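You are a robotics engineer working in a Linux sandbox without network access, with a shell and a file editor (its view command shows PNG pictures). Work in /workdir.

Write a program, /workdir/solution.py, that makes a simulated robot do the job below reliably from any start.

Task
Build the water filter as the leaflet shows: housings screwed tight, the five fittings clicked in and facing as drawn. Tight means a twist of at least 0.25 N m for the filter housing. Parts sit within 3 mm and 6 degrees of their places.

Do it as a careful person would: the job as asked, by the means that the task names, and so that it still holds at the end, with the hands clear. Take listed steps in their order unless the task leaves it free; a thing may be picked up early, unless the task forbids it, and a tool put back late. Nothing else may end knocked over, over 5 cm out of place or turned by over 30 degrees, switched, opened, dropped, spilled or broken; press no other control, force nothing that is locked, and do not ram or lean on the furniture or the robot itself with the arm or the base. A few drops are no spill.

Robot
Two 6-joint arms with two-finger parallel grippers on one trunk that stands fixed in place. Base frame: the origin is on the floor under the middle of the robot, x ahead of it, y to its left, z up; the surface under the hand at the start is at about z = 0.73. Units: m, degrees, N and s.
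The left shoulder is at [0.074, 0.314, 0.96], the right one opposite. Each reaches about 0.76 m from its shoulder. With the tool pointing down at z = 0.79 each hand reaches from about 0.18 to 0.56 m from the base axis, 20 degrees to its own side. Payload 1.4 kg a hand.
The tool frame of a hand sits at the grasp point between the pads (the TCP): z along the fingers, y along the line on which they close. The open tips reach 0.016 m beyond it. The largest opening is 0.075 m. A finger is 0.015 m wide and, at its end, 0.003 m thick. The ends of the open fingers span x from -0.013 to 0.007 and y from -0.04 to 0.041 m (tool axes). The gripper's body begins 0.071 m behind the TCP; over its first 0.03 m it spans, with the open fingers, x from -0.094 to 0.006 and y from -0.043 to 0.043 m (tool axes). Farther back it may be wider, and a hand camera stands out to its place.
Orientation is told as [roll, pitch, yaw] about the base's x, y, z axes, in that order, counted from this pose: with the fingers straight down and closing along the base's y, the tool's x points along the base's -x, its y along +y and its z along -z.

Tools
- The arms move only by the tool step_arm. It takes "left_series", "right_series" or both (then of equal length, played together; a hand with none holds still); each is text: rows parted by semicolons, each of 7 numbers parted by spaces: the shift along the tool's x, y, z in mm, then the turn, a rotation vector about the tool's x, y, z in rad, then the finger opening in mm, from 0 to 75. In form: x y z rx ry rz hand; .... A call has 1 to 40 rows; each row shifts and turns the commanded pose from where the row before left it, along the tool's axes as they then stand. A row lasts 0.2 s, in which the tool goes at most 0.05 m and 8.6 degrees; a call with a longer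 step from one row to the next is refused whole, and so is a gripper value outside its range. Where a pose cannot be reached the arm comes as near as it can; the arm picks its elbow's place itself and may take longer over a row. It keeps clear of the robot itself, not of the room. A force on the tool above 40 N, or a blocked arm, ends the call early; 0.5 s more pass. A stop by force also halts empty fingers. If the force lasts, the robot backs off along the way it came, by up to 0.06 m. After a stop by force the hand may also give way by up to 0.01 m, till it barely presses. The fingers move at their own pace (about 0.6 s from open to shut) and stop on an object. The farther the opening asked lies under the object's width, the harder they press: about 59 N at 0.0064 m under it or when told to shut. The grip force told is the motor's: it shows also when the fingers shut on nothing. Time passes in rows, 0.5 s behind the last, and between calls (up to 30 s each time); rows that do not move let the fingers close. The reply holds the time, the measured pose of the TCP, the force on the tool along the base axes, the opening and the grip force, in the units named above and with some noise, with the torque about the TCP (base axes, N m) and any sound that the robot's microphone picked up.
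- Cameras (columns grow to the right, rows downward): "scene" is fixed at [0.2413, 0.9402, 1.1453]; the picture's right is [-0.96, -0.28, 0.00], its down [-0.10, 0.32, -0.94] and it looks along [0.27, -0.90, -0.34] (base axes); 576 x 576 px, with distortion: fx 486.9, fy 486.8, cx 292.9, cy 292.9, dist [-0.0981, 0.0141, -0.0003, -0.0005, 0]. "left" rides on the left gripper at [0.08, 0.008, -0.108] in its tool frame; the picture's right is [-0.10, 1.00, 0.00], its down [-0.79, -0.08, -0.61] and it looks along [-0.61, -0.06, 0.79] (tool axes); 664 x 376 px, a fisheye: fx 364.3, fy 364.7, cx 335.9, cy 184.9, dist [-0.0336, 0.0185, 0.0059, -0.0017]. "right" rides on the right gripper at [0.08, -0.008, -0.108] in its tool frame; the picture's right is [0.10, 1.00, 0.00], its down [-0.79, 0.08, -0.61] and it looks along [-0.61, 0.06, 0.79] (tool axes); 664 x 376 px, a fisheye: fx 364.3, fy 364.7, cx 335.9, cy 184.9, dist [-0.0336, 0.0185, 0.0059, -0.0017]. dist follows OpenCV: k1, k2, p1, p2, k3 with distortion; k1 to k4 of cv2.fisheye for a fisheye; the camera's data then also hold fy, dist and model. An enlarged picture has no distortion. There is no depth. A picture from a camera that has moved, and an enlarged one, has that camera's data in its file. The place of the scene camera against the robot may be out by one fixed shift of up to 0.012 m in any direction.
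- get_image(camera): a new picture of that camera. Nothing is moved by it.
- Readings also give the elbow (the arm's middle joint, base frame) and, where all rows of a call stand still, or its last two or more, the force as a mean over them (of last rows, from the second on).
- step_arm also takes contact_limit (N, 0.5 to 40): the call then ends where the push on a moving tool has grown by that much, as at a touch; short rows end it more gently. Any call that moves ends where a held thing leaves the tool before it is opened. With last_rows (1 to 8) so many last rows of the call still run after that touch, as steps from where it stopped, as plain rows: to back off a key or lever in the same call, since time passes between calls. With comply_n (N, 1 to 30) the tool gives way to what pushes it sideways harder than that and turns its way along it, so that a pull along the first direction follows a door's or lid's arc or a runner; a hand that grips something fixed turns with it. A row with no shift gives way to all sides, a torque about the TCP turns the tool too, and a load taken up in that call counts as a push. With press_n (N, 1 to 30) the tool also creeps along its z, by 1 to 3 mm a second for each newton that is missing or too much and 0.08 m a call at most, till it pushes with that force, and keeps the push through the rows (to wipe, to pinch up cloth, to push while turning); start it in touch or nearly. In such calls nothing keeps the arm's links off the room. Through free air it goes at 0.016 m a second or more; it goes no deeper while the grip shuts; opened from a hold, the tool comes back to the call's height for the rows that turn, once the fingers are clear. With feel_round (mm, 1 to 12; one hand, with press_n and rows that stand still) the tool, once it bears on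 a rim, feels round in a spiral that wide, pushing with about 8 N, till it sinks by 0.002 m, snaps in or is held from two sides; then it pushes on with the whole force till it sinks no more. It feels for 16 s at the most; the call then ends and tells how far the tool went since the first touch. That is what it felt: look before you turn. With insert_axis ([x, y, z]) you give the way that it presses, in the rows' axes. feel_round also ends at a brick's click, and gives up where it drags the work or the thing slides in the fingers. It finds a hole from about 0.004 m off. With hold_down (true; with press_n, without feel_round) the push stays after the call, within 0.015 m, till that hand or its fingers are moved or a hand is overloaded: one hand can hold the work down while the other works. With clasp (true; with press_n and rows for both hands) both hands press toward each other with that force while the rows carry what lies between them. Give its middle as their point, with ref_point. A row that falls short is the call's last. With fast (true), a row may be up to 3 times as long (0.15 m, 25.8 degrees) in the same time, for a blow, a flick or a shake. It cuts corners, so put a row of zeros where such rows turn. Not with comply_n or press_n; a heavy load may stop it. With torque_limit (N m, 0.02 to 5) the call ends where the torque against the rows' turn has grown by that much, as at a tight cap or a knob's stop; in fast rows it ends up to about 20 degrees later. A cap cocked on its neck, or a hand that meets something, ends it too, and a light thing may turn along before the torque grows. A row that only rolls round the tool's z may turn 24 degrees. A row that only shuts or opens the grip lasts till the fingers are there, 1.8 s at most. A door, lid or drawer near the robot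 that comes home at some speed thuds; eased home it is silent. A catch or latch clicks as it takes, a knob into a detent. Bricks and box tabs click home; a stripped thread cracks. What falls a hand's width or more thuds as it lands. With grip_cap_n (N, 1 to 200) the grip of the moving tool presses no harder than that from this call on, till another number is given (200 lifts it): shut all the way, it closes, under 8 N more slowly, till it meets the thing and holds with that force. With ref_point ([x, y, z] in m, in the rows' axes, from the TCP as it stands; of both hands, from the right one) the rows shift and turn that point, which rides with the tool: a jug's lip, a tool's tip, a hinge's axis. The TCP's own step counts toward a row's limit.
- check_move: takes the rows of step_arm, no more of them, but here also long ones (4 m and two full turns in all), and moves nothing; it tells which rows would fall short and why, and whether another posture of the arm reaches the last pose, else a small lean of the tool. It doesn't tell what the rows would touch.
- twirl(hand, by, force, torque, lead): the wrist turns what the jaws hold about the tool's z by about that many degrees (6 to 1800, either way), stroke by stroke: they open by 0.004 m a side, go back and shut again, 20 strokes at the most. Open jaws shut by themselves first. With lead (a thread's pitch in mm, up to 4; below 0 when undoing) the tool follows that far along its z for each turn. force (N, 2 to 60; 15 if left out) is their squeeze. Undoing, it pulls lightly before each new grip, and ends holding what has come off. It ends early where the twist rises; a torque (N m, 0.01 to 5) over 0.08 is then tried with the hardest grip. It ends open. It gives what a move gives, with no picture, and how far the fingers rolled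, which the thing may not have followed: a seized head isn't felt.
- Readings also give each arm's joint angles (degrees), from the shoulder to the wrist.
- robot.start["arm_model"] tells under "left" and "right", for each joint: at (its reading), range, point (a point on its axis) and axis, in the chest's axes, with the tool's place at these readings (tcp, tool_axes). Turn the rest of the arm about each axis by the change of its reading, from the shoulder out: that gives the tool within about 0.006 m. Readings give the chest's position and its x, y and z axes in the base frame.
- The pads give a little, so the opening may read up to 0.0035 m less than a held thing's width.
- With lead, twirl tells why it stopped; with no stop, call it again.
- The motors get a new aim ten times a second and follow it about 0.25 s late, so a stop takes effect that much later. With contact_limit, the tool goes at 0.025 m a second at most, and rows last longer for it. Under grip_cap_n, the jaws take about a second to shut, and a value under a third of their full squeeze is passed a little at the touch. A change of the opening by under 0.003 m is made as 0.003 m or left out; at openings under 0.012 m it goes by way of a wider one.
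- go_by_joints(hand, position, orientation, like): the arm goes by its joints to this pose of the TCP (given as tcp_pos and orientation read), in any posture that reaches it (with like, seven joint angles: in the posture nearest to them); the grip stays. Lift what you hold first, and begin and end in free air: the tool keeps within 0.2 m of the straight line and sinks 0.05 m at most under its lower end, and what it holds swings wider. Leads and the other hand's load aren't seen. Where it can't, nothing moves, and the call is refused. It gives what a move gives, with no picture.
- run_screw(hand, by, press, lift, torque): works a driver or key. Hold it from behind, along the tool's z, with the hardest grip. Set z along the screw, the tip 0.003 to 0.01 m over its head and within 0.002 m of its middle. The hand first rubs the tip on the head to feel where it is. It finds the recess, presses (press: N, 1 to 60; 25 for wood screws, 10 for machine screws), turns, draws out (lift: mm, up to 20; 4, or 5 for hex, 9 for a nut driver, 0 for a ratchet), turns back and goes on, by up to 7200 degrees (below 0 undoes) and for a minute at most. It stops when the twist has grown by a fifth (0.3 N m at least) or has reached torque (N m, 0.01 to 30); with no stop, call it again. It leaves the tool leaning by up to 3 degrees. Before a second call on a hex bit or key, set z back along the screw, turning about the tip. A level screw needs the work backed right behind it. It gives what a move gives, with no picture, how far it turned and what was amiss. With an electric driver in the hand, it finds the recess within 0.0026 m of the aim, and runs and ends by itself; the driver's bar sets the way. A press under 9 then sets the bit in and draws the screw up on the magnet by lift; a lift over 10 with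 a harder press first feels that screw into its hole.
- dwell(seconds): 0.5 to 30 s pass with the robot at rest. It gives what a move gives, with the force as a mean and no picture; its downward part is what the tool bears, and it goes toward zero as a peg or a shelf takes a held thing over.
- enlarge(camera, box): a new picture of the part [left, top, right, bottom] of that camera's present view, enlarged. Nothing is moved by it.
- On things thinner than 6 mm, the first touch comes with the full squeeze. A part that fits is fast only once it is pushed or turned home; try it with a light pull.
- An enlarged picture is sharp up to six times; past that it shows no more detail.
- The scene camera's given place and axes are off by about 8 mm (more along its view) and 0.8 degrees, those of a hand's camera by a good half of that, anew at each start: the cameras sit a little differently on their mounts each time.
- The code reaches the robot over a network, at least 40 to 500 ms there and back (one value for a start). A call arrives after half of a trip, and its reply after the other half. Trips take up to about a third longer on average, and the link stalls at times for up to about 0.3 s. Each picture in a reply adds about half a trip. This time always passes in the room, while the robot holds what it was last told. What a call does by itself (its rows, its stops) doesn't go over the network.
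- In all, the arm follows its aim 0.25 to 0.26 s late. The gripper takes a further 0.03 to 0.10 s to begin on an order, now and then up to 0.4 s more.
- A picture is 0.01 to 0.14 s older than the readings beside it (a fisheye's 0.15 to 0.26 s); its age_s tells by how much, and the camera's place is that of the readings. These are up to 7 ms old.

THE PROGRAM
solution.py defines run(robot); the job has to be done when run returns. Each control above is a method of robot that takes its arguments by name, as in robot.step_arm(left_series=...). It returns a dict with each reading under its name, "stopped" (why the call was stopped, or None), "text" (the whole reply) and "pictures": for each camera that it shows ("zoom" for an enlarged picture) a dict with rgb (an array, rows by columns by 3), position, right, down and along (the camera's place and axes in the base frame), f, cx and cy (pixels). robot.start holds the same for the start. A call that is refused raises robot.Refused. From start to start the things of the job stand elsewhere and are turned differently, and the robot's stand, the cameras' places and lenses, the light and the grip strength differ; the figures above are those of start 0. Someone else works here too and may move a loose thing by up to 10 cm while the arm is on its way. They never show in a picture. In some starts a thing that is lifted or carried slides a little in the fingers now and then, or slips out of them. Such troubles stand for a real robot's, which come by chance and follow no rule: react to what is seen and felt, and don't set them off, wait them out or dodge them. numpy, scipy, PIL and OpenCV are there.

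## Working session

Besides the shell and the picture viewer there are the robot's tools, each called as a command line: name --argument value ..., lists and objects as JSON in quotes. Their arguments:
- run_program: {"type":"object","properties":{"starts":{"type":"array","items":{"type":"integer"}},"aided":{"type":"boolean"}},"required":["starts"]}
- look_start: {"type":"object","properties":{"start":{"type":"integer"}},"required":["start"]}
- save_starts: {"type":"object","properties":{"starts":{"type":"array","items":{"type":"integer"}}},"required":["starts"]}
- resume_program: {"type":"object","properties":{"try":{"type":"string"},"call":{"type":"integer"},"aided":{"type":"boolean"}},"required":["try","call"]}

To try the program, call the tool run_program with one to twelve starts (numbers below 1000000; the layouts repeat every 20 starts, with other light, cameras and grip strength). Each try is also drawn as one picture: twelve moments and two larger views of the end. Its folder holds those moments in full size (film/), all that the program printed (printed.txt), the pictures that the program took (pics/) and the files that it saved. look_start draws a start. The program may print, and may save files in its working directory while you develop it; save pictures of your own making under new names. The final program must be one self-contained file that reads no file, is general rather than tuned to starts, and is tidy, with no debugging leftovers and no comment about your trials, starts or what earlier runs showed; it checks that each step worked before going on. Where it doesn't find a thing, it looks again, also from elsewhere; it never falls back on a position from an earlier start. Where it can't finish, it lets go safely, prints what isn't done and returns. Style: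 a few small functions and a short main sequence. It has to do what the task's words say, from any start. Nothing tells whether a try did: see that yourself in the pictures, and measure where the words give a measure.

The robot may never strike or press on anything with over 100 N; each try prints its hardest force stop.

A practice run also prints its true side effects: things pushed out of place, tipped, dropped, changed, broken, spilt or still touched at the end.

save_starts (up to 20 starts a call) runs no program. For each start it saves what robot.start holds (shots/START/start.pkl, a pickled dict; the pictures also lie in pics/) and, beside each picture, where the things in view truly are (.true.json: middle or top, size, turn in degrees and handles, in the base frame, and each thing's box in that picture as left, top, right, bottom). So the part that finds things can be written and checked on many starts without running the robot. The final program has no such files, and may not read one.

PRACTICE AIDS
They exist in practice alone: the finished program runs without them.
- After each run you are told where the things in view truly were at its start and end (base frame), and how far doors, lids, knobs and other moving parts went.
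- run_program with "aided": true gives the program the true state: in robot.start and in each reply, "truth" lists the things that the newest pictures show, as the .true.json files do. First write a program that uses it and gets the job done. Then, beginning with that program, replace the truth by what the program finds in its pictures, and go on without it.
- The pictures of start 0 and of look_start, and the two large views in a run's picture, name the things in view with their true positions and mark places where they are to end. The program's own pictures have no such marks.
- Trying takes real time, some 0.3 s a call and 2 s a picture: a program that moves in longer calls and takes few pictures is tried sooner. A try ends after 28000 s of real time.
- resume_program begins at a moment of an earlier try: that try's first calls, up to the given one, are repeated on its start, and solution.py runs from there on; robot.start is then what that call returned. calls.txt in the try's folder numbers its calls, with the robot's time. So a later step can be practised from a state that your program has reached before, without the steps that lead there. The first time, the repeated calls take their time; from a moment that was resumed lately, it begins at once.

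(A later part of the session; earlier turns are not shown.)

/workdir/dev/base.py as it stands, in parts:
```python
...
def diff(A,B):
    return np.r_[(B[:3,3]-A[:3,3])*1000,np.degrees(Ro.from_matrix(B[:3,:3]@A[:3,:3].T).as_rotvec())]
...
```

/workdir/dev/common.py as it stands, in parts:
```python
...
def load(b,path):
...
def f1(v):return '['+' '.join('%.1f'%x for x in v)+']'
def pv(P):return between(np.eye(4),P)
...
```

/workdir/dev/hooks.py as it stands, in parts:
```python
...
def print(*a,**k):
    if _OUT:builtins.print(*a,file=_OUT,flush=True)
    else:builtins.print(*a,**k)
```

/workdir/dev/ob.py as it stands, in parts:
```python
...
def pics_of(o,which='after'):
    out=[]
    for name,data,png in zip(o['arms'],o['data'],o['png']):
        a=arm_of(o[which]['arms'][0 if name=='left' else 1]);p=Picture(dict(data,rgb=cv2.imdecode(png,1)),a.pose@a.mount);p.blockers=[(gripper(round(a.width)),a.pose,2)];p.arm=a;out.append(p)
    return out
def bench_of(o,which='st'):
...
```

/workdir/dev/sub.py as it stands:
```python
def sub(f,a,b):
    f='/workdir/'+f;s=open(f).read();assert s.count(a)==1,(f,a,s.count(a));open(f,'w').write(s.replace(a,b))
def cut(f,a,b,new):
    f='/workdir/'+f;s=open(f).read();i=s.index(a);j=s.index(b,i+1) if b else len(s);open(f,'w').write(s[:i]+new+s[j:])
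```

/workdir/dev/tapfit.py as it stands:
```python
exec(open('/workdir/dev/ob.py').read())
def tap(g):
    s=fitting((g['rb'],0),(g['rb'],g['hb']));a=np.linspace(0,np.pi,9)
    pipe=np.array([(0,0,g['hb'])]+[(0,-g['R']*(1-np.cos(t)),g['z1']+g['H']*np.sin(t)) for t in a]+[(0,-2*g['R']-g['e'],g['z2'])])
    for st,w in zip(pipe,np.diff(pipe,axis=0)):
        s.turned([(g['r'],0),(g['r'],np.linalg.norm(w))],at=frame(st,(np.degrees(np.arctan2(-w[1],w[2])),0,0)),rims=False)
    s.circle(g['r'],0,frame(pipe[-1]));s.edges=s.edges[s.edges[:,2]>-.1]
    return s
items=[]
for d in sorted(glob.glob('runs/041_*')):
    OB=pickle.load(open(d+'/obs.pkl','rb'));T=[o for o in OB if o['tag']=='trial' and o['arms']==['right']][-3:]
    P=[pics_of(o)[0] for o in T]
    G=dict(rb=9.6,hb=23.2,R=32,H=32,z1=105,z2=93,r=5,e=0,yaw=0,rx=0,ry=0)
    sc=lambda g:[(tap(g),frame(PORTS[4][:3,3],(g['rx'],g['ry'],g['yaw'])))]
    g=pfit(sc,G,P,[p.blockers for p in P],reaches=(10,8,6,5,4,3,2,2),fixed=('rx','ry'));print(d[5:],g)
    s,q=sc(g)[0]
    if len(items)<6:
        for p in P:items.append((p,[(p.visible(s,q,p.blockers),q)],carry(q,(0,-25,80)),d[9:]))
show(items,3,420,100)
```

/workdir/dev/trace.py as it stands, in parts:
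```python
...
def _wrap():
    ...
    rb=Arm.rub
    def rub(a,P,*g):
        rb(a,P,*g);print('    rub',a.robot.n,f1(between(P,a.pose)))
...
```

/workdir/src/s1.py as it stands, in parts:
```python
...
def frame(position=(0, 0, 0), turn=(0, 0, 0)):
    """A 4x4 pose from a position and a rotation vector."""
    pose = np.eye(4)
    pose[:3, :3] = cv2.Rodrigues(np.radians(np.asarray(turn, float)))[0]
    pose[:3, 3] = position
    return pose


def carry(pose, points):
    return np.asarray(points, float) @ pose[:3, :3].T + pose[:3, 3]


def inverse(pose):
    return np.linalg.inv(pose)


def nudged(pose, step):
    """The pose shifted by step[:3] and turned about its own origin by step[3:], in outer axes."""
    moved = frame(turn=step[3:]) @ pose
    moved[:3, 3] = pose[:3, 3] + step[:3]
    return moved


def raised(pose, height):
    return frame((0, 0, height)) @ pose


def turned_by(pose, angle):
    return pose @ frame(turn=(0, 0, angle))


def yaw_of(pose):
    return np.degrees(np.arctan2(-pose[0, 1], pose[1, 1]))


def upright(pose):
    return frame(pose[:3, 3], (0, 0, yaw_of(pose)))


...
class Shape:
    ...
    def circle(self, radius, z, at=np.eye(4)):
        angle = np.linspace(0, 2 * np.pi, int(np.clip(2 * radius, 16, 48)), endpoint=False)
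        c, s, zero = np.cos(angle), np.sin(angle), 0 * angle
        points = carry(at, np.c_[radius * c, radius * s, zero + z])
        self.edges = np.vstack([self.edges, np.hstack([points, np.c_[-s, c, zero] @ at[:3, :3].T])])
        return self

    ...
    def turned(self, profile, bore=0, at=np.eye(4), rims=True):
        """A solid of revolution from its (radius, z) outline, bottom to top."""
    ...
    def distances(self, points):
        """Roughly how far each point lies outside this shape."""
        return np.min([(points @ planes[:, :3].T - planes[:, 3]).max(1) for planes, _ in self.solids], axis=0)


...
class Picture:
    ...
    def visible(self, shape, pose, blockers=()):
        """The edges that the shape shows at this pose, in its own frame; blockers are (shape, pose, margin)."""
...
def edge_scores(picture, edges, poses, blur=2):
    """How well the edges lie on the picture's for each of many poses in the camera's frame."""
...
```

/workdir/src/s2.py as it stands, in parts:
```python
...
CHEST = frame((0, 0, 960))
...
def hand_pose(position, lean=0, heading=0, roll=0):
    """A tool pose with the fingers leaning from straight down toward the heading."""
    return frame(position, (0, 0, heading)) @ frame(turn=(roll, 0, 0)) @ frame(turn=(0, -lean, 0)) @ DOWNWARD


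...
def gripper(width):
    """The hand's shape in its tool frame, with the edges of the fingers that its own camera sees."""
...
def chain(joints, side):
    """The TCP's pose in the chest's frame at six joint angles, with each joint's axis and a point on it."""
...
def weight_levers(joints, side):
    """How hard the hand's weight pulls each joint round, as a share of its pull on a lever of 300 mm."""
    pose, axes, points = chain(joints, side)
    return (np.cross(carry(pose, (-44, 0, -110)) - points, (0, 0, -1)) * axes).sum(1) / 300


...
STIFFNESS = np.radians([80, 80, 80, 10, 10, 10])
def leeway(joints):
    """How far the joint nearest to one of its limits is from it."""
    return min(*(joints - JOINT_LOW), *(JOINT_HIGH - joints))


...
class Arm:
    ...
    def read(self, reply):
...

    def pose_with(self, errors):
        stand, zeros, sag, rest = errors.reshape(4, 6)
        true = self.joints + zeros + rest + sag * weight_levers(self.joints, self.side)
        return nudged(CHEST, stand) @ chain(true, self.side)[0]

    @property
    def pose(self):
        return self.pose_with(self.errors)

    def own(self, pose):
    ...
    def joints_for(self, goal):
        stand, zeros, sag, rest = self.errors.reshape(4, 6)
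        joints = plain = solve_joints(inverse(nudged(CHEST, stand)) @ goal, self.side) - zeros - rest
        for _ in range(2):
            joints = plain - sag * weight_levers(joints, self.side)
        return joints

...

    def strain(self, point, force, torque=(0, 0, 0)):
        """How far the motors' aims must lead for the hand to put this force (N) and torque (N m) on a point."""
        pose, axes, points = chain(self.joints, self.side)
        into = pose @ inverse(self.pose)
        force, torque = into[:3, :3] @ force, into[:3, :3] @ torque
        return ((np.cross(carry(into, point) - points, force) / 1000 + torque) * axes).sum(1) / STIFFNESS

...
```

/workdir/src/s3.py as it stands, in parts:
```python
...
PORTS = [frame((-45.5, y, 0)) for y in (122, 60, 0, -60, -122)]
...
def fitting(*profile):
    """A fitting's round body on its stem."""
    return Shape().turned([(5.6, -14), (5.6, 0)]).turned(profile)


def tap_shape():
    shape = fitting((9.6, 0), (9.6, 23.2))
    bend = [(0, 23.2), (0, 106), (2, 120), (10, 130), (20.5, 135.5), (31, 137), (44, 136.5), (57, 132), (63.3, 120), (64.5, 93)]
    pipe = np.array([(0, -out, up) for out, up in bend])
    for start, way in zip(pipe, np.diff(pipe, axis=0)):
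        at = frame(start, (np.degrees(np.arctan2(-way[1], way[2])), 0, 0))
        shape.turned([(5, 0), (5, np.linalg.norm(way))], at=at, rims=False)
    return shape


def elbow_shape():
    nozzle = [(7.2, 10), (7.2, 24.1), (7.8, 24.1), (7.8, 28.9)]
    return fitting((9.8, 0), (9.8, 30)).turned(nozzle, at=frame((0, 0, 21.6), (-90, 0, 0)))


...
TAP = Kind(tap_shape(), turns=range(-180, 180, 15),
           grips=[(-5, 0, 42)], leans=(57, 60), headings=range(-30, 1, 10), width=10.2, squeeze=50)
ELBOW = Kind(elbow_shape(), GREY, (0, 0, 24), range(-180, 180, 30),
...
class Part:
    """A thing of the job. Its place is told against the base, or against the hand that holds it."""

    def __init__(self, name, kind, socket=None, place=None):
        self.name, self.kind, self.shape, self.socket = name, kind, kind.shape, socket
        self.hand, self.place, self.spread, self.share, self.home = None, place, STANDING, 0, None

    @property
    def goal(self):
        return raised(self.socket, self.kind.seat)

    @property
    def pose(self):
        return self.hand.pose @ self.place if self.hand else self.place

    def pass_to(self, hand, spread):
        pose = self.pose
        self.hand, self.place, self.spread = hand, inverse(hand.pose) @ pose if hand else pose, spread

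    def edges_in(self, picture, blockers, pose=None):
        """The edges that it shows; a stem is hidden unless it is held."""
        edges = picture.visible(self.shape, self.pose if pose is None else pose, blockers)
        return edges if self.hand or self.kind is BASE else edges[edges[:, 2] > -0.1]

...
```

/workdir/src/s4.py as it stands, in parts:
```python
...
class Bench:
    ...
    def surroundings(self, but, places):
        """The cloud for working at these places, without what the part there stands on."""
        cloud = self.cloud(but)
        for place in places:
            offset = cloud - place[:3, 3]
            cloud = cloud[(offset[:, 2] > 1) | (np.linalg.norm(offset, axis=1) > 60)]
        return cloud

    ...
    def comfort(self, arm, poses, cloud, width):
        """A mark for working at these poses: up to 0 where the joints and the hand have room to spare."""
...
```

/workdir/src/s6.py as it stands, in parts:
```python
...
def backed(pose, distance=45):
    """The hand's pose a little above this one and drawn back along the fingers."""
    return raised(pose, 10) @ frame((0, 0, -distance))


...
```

View /tmp/m.png

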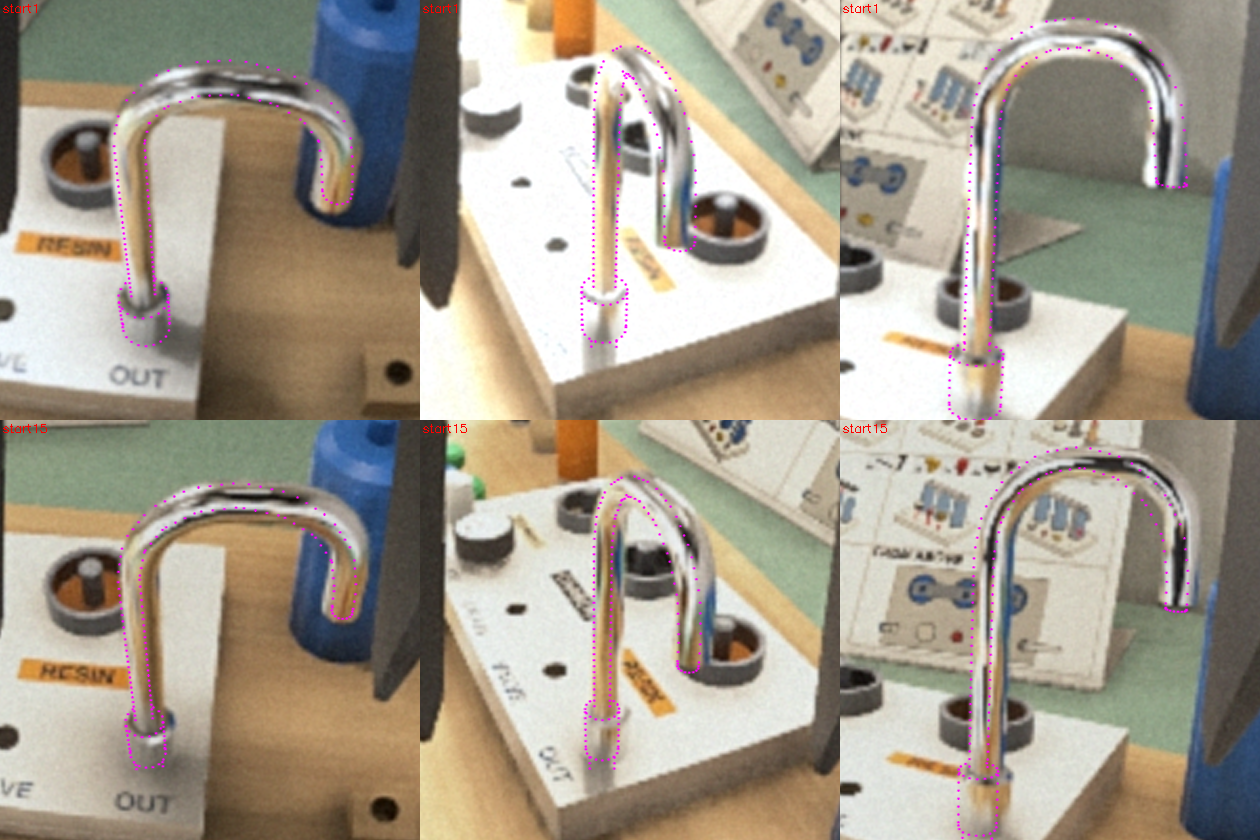

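```bash
cd /workdir && export OMP_NUM_THREADS=1 && sed -i "s/G=dict(rb=9.6,hb=23.2,R=32,H=32,z1=105,z2=93,r=5,e=0,yaw=0,rx=0,ry=0)/G=dict(rb=9.6,hb=22,R=31,H=31,z1=105,z2=95,r=6.1,e=0,yaw=0,rx=0,ry=0)/; s/reaches=(10,8,6,5,4,3,2,2),fixed=('rx','ry'));/reaches=(6,5,4,3,2,2),fixed=('rx','ry','r','rb','e'));g=pfit(sc,g,P,[p.blockers for p in P],reaches=(2,2,2),fixed=('rx','ry','e'));/" dev/tapfit.py && python3 dev/tapfit.py
```

```text
041_start1 {'rb': 9.6, 'hb': 22.1, 'R': 31.4, 'H': 28.9, 'z1': 107.3, 'z2': 93.0, 'r': 5.8, 'e': 0, 'yaw': 0.2, 'rx': 0, 'ry': 0}
041_start15 {'rb': 9.6, 'hb': 22.2, 'R': 32.6, 'H': 41.2, 'z1': 94.4, 'z2': 95.8, 'r': 6.0, 'e': 0, 'yaw': -0.1, 'rx': 0, 'ry': 0}
041_start17 {'rb': 9.4, 'hb': 22.2, 'R': 31.2, 'H': 29.8, 'z1': 106.2, 'z2': 95.1, 'r': 5.9, 'e': 0, 'yaw': 1.4, 'rx': 0, 'ry': 0}
041_start18 {'rb': 9.4, 'hb': 21.9, 'R': 31.5, 'H': 29.8, 'z1': 105.4, 'z2': 93.1, 'r': 5.9, 'e': 0, 'yaw': 1.0, 'rx': 0, 'ry': 0}
041_start5 {'rb': 9.4, 'hb': 22.0, 'R': 31.0, 'H': 28.7, 'z1': 107.0, 'z2': 95.5, 'r': 5.9, 'e': 0, 'yaw': 3.1, 'rx': 0, 'ry': 0}
041_start9 {'rb': 9.8, 'hb': 21.9, 'R': 31.1, 'H': 29.1, 'z1': 107.0, 'z2': 95.5, 'r': 5.9, 'e': 0, 'yaw': 1.3, 'rx': 0, 'ry': 0}
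```

View /tmp/m.png

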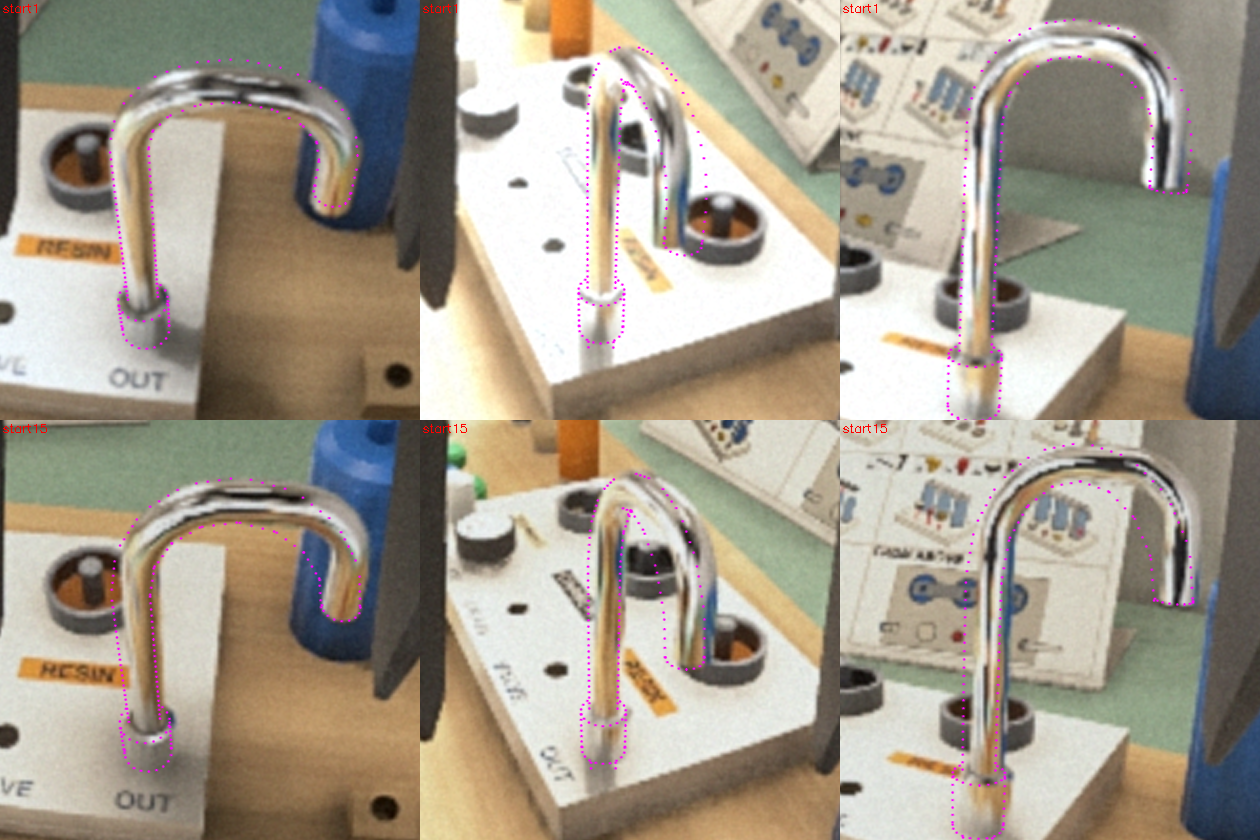

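```bash
cd /workdir && export OMP_NUM_THREADS=1 && python3 - <<'E'
exec(open('dev/sub.py').read())
cut('src/s3.py','def tap_shape():','def elbow_shape','''def tap_shape():
    shape = fitting((9.5, 0), (9.5, 22))
    bend = [(0, 31 * (np.cos(angle) - 1), 106 + 30 * np.sin(angle)) for angle in np.linspace(0, np.pi, 9)]
    pipe = np.array([(0, 0, 22), *bend, (0, -62, 94.5)])
    for start, way in zip(pipe, np.diff(pipe, axis=0)):
        at = frame(start, (np.degrees(np.arctan2(-way[1], way[2])), 0, 0))
        shape.turned([(5.95, 0), (5.95, np.linalg.norm(way))], at=at, rims=False)
    return shape.circle(5.95, 0, frame(pipe[-1]))


''')
sub('src/s3.py','headings=range(-30, 1, 10), width=10.2','headings=range(-30, 1, 10), width=11.5')
sub('src/s2.py','''    def pose_with(self, errors):
        stand, zeros, sag, rest = errors.reshape(4, 6)
        true = self.joints + zeros + rest + sag * weight_levers(self.joints, self.side)
        return nudged(CHEST, stand) @ chain(true, self.side)[0]

    @property
    def pose(self):
        return self.pose_with(self.errors)
''','''    @property
    def true_joints(self):
        _, zeros, sag, rest = self.errors.reshape(4, 6)
        return self.joints + zeros + rest + sag * weight_levers(self.joints, self.side)

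    @property
    def pose(self):
        return nudged(CHEST, self.errors[:6]) @ chain(self.true_joints, self.side)[0]
''')
cut('src/s2.py','    def strain(self','    def rub(','''    def strain(self, point, force):
        """How far the motors' aims must lead for the hand to put this force on a point."""
        _, axes, points = chain(self.true_joints, self.side)
        into = inverse(nudged(CHEST, self.errors[:6]))
        return (np.cross(carry(into, point) - points, into[:3, :3] @ force) * axes).sum(1) / 1000 / STIFFNESS

''')
E
grep -n "pose_with\|strain(" src/*.py dev/trace.py dev/common.py dev/fake.py; dev/mk.sh; cat > dev/tapscan.py <<'E'
exec(open('/workdir/dev/ob.py').read())
for d in sorted(glob.glob('runs/041_*')):
    OB=pickle.load(open(d+'/obs.pkl','rb'));T=[o for o in OB if o['tag']=='trial' and o['arms']==['right']][-3:]
    out=[]
    for o in T:
        p=pics_of(o)[0];ys=np.arange(-16,16.1,.5);e=p.visible(TAP.shape,PORTS[4],p.blockers);e=e[e[:,1]<-25]
        for blur in(1,2):
            s=edge_scores(p,e,np.array([inverse(p.pose)@turned_by(PORTS[4],y) for y in ys]),blur)
            pk=[i for i in range(1,len(s)-1) if s[i]>s[i-1] and s[i]>=s[i+1]];pk.sort(key=lambda i:-s[i]);out.append(' '.join('%.1f(%.0f)'%(ys[i],100*s[i]) for i in pk[:2]))
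    print(d[9:],' | '.join(out))
E
python3 dev/tapscan.py
```

```text
src/s2.py:210:    def strain(self, point, force):
src/s2.py:223:            aims.append(joints + self.bias + lead + self.strain(point, force * drag))
src/s2.py:230:        full = start + self.strain(point, force)
start1 -5.0(12) 2.5(9) | -3.5(13) -5.5(13) | -3.5(13) -14.5(8) | -2.5(11) -3.5(11) | -3.5(10) -2.5(10) | -4.0(11) -2.5(10)
start15 -14.0(3) -15.0(3) | -13.0(4) -15.0(3) | 5.5(9) -7.0(9) | 5.0(9) -6.5(7) | -6.5(4) -7.5(4) | -6.5(4) -4.0(3)
start17 0.5(16) -10.0(8) | 1.5(15) -10.0(8) | 1.5(8) -10.0(8) | 8.0(7) 2.0(7) | 0.5(14) 1.5(13) | -0.5(13) 0.5(13)
start18 -6.0(12) -1.5(8) | -6.0(13) -4.0(12) | -5.0(12) -13.5(11) | -13.5(9) -5.5(9) | -5.0(7) -6.0(6) | -5.0(4) -4.0(4)
start5 3.0(12) -10.5(8) | 4.0(14) 3.0(14) | 4.0(11) 3.0(9) | 4.0(10) 3.0(9) | 3.5(4) 4.5(4) | 3.0(4) 4.5(4)
start9 1.5(16) -8.5(5) | 2.5(15) 1.5(15) | 2.5(13) 1.5(12) | 2.5(15) -11.5(4) | 3.5(9) 6.0(8) | 2.0(7) 3.5(7)
```

```bash
cd /workdir && export OMP_NUM_THREADS=1 && cat > dev/tap2.py <<'E'
exec(open('/workdir/dev/ob.py').read())
from multiprocessing import Pool
def job(d):
    OB=pickle.load(open(d+'/obs.pkl','rb'));T=[o for o in OB if o['parts'][:1]==['tap']][:5];out=[d[9:]]
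    for o in T:
        r=[]
        for y0 in(-6,-3,0,3,6):
            b,P,arms=bench_of(o);p=P['tap'];p.place=turned_by(p.place,y0-yaw_of(p.pose));S._obs(b,arms,[p]);r.append((p.share,pv(p.pose)[3:]))
        out.append('  %s old%.1f hand%.1f '%(o['tag'],yaw_of(bench_of(o,'after')[1]['tap'].pose),yaw_of(arms[0].pose))+' '.join('%.2f%s'%(s,f1(v)) for s,v in r))
    return '\n'.join(out)
with Pool(6) as pl:print('\n'.join(pl.map(job,sorted(glob.glob('runs/041_*')))))
E
nproc; python3 dev/tap2.py
```

```text
1
start1
  seize old9.7 hand2.4 0.47[1.2 -1.3 -5.5] 0.45[1.1 -1.3 -2.0] 0.44[1.0 -1.3 1.5] 0.58[0.7 -1.2 6.7] 0.46[1.0 -1.5 5.2]
  take old11.4 hand9.9 0.63[-0.0 0.9 -4.3] 0.58[0.2 1.2 -1.6] 0.65[0.1 1.7 1.4] 0.71[0.4 -1.4 4.7] 0.66[0.4 -1.5 7.8]
  bring old3.8 hand-1.3 0.53[-1.1 3.3 -5.4] 0.59[-1.5 3.1 4.5] 0.60[-1.1 3.0 4.9] 0.62[-1.1 2.8 5.2] 0.63[-0.8 2.9 5.2]
  enter old2.9 hand-4.6 0.65[0.6 2.0 -5.7] 0.66[0.8 1.0 -5.6] 0.65[0.0 0.6 4.5] 0.64[0.4 0.6 5.0] 0.61[0.8 0.7 3.9]
  leave old0.6 hand-6.6 0.76[-0.3 0.5 -6.5] 0.76[-0.3 0.3 -5.5] 0.72[-0.3 -0.0 -4.2] 0.69[-0.4 -0.4 -0.3] 0.59[-0.3 0.1 4.5]
start15
  seize old1.7 hand-29.0 0.72[1.5 -0.3 -0.8] 0.73[1.5 -0.4 0.5] 0.71[1.5 -0.4 1.5] 0.74[1.5 -0.5 2.0] 0.68[1.5 -0.5 6.7]
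  take old3.4 hand-28.3 0.81[1.1 1.1 -4.5] 0.78[0.9 0.7 -1.4] 0.74[1.1 0.6 1.4] 0.71[1.0 0.6 4.5] 0.78[0.9 0.8 7.8]
  bring old-1.8 hand-31.7 0.72[1.4 2.8 -10.5] 0.74[1.2 2.8 -2.5] 0.68[1.4 2.6 -2.5] 0.70[1.7 2.5 0.7] 0.70[1.8 2.3 1.1]
  enter old-3.1 hand-30.0 0.68[1.1 1.2 -6.8] 0.77[0.8 1.0 -1.2] 0.76[0.9 1.0 -1.1] 0.78[0.8 0.7 3.3] 0.76[0.8 0.7 3.5]
  leave old-0.6 hand-27.6 0.72[0.4 0.8 -5.6] 0.71[0.3 0.6 -2.9] 0.70[0.3 0.6 0.1] 0.73[0.3 0.5 2.7] 0.68[0.3 0.4 5.3]
start17
  seize old3.9 hand2.1 0.79[1.2 -1.1 -2.3] 0.75[1.2 -1.1 -0.5] 0.67[1.0 -1.1 3.1] 0.64[1.0 -1.2 4.5] 0.64[1.1 -1.3 5.9]
  take old4.8 hand4.0 0.70[-0.4 0.8 -5.5] 0.70[-0.3 0.1 -2.6] 0.78[0.5 0.2 0.4] 0.73[-0.3 0.8 3.4] 0.84[0.1 -0.3 6.3]
  bring old1.1 hand-0.6 0.64[-0.5 2.1 -5.0] 0.64[-0.4 1.6 -3.2] 0.67[-0.2 1.7 2.3] 0.70[-0.2 1.3 7.6] 0.67[-0.1 1.2 6.2]
  enter old0.7 hand-1.5 0.72[-0.3 2.4 -7.9] 0.73[-0.4 3.0 -5.9] 0.70[-0.1 2.5 -1.4] 0.73[-0.1 2.8 5.9] 0.70[-0.3 2.5 7.8]
  leave old1.4 hand-2.2 0.69[0.4 0.9 -4.4] 0.65[0.5 0.2 -2.3] 0.73[0.4 -0.4 2.0] 0.71[0.4 -0.8 3.1] 0.70[0.4 -1.0 4.4]
start18
  seize old-1.2 hand0.0 0.54[0.9 -0.4 -5.4] 0.55[0.9 -0.5 -3.5] 0.52[0.7 -0.5 -0.7] 0.53[0.7 -0.6 0.2] 0.57[0.8 -0.6 1.7]
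  take old-0.4 hand-0.9 0.71[0.4 0.3 -4.9] 0.71[0.3 0.4 -1.4] 0.77[0.1 -0.1 1.4] 0.70[0.4 -0.9 3.1] 0.69[-0.1 -2.1 6.5]
  bring old2.4 hand-0.4 0.77[-2.3 3.1 -6.7] 0.76[-1.9 3.2 -3.0] 0.77[-1.9 3.4 4.4] 0.77[-1.8 3.3 4.5] 0.77[-1.9 3.3 4.8]
  enter old4.3 hand-2.6 0.70[0.2 1.0 -5.4] 0.72[0.6 1.1 -1.8] 0.65[-0.0 1.2 3.2] 0.69[-0.2 1.1 3.5] 0.74[0.5 1.0 -1.1]
  leave old-1.5 hand-6.0 0.73[0.4 -0.5 -5.1] 0.76[0.4 -0.7 -3.1] 0.75[0.4 -0.9 -2.1] 0.63[0.4 -1.2 2.8] 0.74[0.4 -1.1 5.8]
start5
  seize old1.0 hand1.1 0.67[1.1 -0.2 -2.6] 0.67[1.2 -0.3 -0.8] 0.61[1.1 -0.4 -1.9] 0.60[1.2 -0.4 -0.1] 0.64[1.2 -0.5 3.1]
  take old1.9 hand1.1 0.40[-0.6 4.7 -5.6] 0.48[-0.4 3.6 -2.6] 0.53[-0.5 3.4 -1.2] 0.50[-0.6 2.2 2.3] 0.50[0.5 0.8 5.4]
  bring old-6.6 hand-0.6 0.56[-0.6 1.8 -5.7] 0.54[-0.7 1.9 -6.0] 0.55[-0.7 1.7 -4.9] 0.49[-1.0 1.8 4.2] 0.71[-0.4 -2.3 4.6]
  enter old1.4 hand6.1 0.70[0.7 -2.5 -2.7] 0.65[0.8 -2.1 4.1] 0.67[0.9 -1.9 4.2] 0.71[0.7 -0.2 1.7] 0.69[0.3 -0.3 5.5]
  leave old2.3 hand4.5 0.76[-0.4 1.4 -1.7] 0.78[-0.3 1.2 -0.5] 0.80[-0.3 1.0 0.7] 0.85[-0.3 0.7 2.0] 0.83[-0.2 0.1 3.6]
start9
  seize old5.3 hand2.8 0.63[0.6 -0.6 -3.7] 0.60[0.6 -0.6 -0.1] 0.64[0.6 -0.7 2.0] 0.68[0.6 -0.7 3.1] 0.58[0.6 -0.7 6.8]
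  take old7.5 hand6.0 0.81[-0.4 -1.4 -3.9] 0.77[-0.5 -1.1 -1.0] 0.83[-0.2 0.4 5.6] 0.82[-0.1 0.1 7.0] 0.85[-0.0 -0.2 8.6]
  bring old-1.1 hand-1.1 0.82[-1.6 1.5 -4.1] 0.77[-0.3 1.7 0.0] 0.80[-0.3 1.7 0.3] 0.80[-0.3 1.7 0.4] 0.82[-1.3 1.6 7.0]
  enter old-1.3 hand0.2 0.72[-0.4 0.7 -1.5] 0.72[0.4 0.9 -1.0] 0.72[0.3 0.8 -0.5] 0.77[0.0 0.6 2.6] 0.80[-0.3 0.6 4.9]
  leave old2.6 hand1.4 0.80[0.0 1.1 -2.4] 0.80[0.1 0.9 -1.3] 0.83[0.1 0.6 -0.3] 0.85[0.1 0.3 0.9] 0.72[0.3 -0.1 4.8]
```

```bash
cd /workdir && export OMP_NUM_THREADS=1 && cat > dev/elb2.py <<'E'
exec(open('/workdir/dev/ob.py').read())
for d in sorted(glob.glob('runs/041_*')):
    OB=pickle.load(open(d+'/obs.pkl','rb'));k=[i for i,o in enumerate(OB) if o['parts'][:1]==['elbow']][-2:];T=[OB[i] for i in k]+[o for o in OB if o['tag']=='trial' and o['arms']==['left']]
    e0=OB[4]['after']['arms'][0]['errors'][5];out=[]
    for o in T:
        t=[t for t in o['truth'] if 'elbow' in t['name']];db=e0-o['after']['arms'][0]['errors'][5];r=[]
        for y0 in(-6,0,6):
            b,P,arms=bench_of(o);p=P['elbow'];p.place=turned_by(p.place,y0-(0 if o['tag']=='seize' else yaw_of(p.pose)));p.spread=(.4,.4,1.5,.5,.5,6);S._obs(b,arms,[p]);r.append('%.2f/%.1f'%(p.share,yaw_of(p.pose)))
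        out.append('  %s T%s base%.1f: %s'%(o['tag'],t[0]['yaw']+90 if t else '-',db,' '.join(r)))
    print(d[9:]);print('\n'.join(out))
E
python3 dev/elb2.py
```

```text
start1
  seize T-17.0 base-0.0: 0.83/-18.2 0.82/-17.9 0.78/-16.9
  leave T1.0 base0.1: 0.75/0.0 0.76/0.6 0.67/1.8
  trial T1.0 base0.2: 0.78/0.0 0.75/0.1 0.76/0.5
  trial T1.0 base0.1: 0.73/-0.3 0.74/-0.0 0.73/0.5
  trial T1.0 base0.1: 0.82/0.2 0.84/0.3 0.83/0.5
start15
  seize T-14.0 base-0.1: 0.74/-13.5 0.74/-14.4 0.74/-13.0
  leave T1.0 base-0.0: 0.76/0.3 0.78/0.5 0.77/1.6
  trial T4.0 base2.4: 0.75/-0.1 0.77/0.1 0.79/0.3
  trial T4.0 base2.4: 0.77/0.6 0.76/0.9 0.76/1.4
  trial T4.0 base2.5: 0.84/0.6 0.85/0.8 0.84/0.8
start17
  seize T-16.0 base0.0: 0.77/-16.5 0.76/-16.2 0.79/-14.5
  leave T1.0 base-0.0: 0.81/-0.8 0.78/0.6 0.78/2.3
  trial T1.0 base0.0: 0.80/0.8 0.80/1.0 0.79/1.2
  trial T1.0 base0.1: 0.71/0.9 0.71/1.2 0.73/2.1
  trial T1.0 base0.0: 0.89/0.4 0.89/0.5 0.89/0.6
start18
  seize T-16.0 base-0.0: 0.79/-15.5 0.77/-14.4 0.79/-13.7
  leave T-2.0 base-0.0: 0.74/-2.2 0.70/-0.4 0.72/1.5
  trial T-1.0 base0.1: 0.65/-1.6 0.64/-1.4 0.65/-1.3
  trial T-1.0 base0.2: 0.68/-2.5 0.65/-2.2 0.56/-0.0
  trial T-1.0 base0.2: 0.71/-1.5 0.71/-1.3 0.71/-1.2
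start5
  seize T-18.0 base0.0: 0.78/-16.8 0.73/-16.3 0.74/-16.1
  leave T-1.0 base0.1: 0.74/-1.1 0.74/-0.7 0.72/1.3
  trial T-1.0 base0.1: 0.83/-0.3 0.83/-0.2 0.85/-0.0
  trial T-1.0 base0.1: 0.84/-0.8 0.83/-0.3 0.82/0.1
  trial T-1.0 base0.2: 0.91/-1.6 0.91/-1.6 0.91/-1.5
start9
  seize T-21.0 base-0.2: 0.77/-21.3 0.76/-19.5 0.76/-18.7
  leave T-1.0 base0.0: 0.80/-1.4 0.80/0.2 0.77/1.0
  trial T-1.0 base-0.1: 0.83/-1.9 0.85/-1.7 0.78/-0.8
  trial T-1.0 base-0.1: 0.85/-0.1 0.83/0.2 0.85/0.7
  trial T-1.0 base-0.1: 0.95/-1.9 0.95/-1.8 0.95/-1.7
```

```bash
cd /workdir && export OMP_NUM_THREADS=1 && cat > dev/tap3.py <<'E'
exec(open('/workdir/dev/ob.py').read())
for d in ('runs/041_start15','runs/041_start18'):
    OB=pickle.load(open(d+'/obs.pkl','rb'));o=[o for o in OB if o['parts'][:1]==['tap']][0];b,P,_=bench_of(o);p=P['tap']
    for n in('drain','valve'):P[n].place=P[n].goal
    for k in(1,2,3):b.parts.remove(P['housing %d'%k])
    start=upright(p.pose);cloud=b.surroundings([p],[start,p.goal])
    for a,hs in((b.right,(0,-10,-20,-30,-40,-50)),(b.left,(-30,-50,-70,-90))):
      for h in hs:
        r=[]
        for lean in(45,50,57):
            g=frame(turn=(0,0,h))@hand_pose((-5,0,42),lean);a.joints=a.joints_for(p.goal@g);s=a.strain(p.goal[:3,3],(0,0,-36))
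            own=gripper(11).distances(carry(inverse(g),TAP.shape.skin[TAP.shape.skin[:,2]>70])).min();own2=gripper(32).distances(carry(inverse(g),TAP.shape.skin[TAP.shape.skin[:,2]>70])).min()
            r.append('%d: %.0f %.0f J%s own %.0f %.0f lw%.0f'%(lean,b.comfort(a,[start@g,backed(start@g)],cloud,28),b.comfort(a,[p.goal@g,raised(p.goal,35)@g],cloud,28),np.round(s[3:5]).astype(int),own,own2,leeway(a.joints+s)))
        print(a.name[0],h,' | '.join(r))
E
python3 dev/tap3.py
```

```text
r 0 45: -1 -3 J[25 -9] own -7 -7 lw54 | 50: -2 -4 J[ 27 -10] own -0 -0 lw50 | 57: -4 -4 J[ 31 -11] own 0 9 lw44
r -10 45: -2 -4 J[ 21 -12] own -3 -3 lw60 | 50: -2 -5 J[ 23 -13] own -0 3 lw55 | 57: -4 -5 J[ 26 -14] own -0 10 lw50
r -20 45: -3 -6 J[ 16 -15] own -1 -1 lw61 | 50: -4 -6 J[ 18 -17] own -0 6 lw62 | 57: -4 -7 J[ 20 -19] own -0 10 lw58
r -30 45: -5 -7 J[ 11 -17] own -1 2 lw53 | 50: -5 -8 J[ 12 -19] own -0 8 lw54 | 57: -6 -9 J[ 12 -22] own -0 10 lw54
r -40 45: -6 -9 J[  5 -19] own -0 4 lw40 | 50: -7 -10 J[  5 -21] own -0 8 lw39 | 57: -9 -12 J[  4 -25] own -0 10 lw37
r -50 45: -8 -13 J[ -1 -19] own -0 5 lw26 | 50: -10 -16 J[ -2 -21] own -0 9 lw23 | 57: -12 -20 J[ -4 -25] own -0 10 lw19
l -30 45: -7 -3 J[29 -3] own -1 2 lw59 | 50: -5 -3 J[32 -3] own -0 8 lw62 | 57: -5 -3 J[37 -3] own -0 10 lw61
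l -50 45: -5 -3 J[29  2] own -0 5 lw60 | 50: -4 -3 J[33  3] own -0 9 lw62 | 57: -4 -2 J[37  3] own -0 10 lw60
l -70 45: -6 -3 J[25  8] own -0 6 lw55 | 50: -4 -3 J[28  9] own -0 10 lw59 | 57: -6 -9 J[32  9] own -0 10 lw60
l -90 45: -37 -9 J[18 14] own -0 6 lw44 | 50: -60 -9 J[19 15] own -0 10 lw50 | 57: -140 -36 J[22 17] own 0 10 lw54
r 0 45: -1 -3 J[25 -8] own -7 -7 lw58 | 50: -1 -3 J[28 -9] own -0 -0 lw53 | 57: -3 -4 J[ 32 -10] own 0 9 lw47
r -10 45: -2 -4 J[ 22 -11] own -3 -3 lw61 | 50: -2 -5 J[ 24 -13] own -0 3 lw58 | 57: -3 -5 J[ 27 -14] own -0 10 lw53
r -20 45: -3 -5 J[ 17 -14] own -1 -1 lw55 | 50: -4 -6 J[ 19 -16] own -0 6 lw60 | 57: -4 -6 J[ 21 -18] own -0 10 lw56
r -30 45: -5 -7 J[ 12 -17] own -1 2 lw48 | 50: -5 -8 J[ 13 -19] own -0 8 lw52 | 57: -6 -9 J[ 14 -22] own -0 10 lw55
r -40 45: -6 -9 J[  6 -18] own -0 4 lw39 | 50: -7 -9 J[  6 -21] own -0 8 lw41 | 57: -9 -12 J[  6 -24] own -0 10 lw40
r -50 45: -8 -15 J[  0 -19] own -0 5 lw28 | 50: -9 -16 J[ -1 -22] own -0 9 lw26 | 57: -12 -19 J[ -3 -25] own -0 10 lw22
l -30 45: -6 -3 J[29 -3] own -1 2 lw61 | 50: -5 -3 J[32 -4] own -0 8 lw63 | 57: -5 -3 J[37 -4] own -0 10 lw60
l -50 45: -4 -3 J[29  2] own -0 5 lw62 | 50: -4 -3 J[33  2] own -0 9 lw63 | 57: -4 -2 J[37  2] own -0 10 lw59
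l -70 45: -6 -3 J[25  8] own -0 6 lw57 | 50: -4 -3 J[28  9] own -0 10 lw60 | 57: -11 -9 J[32  9] own -0 10 lw61
l -90 45: -36 -9 J[18 14] own -0 6 lw46 | 50: -61 -9 J[20 15] own -0 10 lw52 | 57: -145 -37 J[22 17] own 0 10 lw55
```

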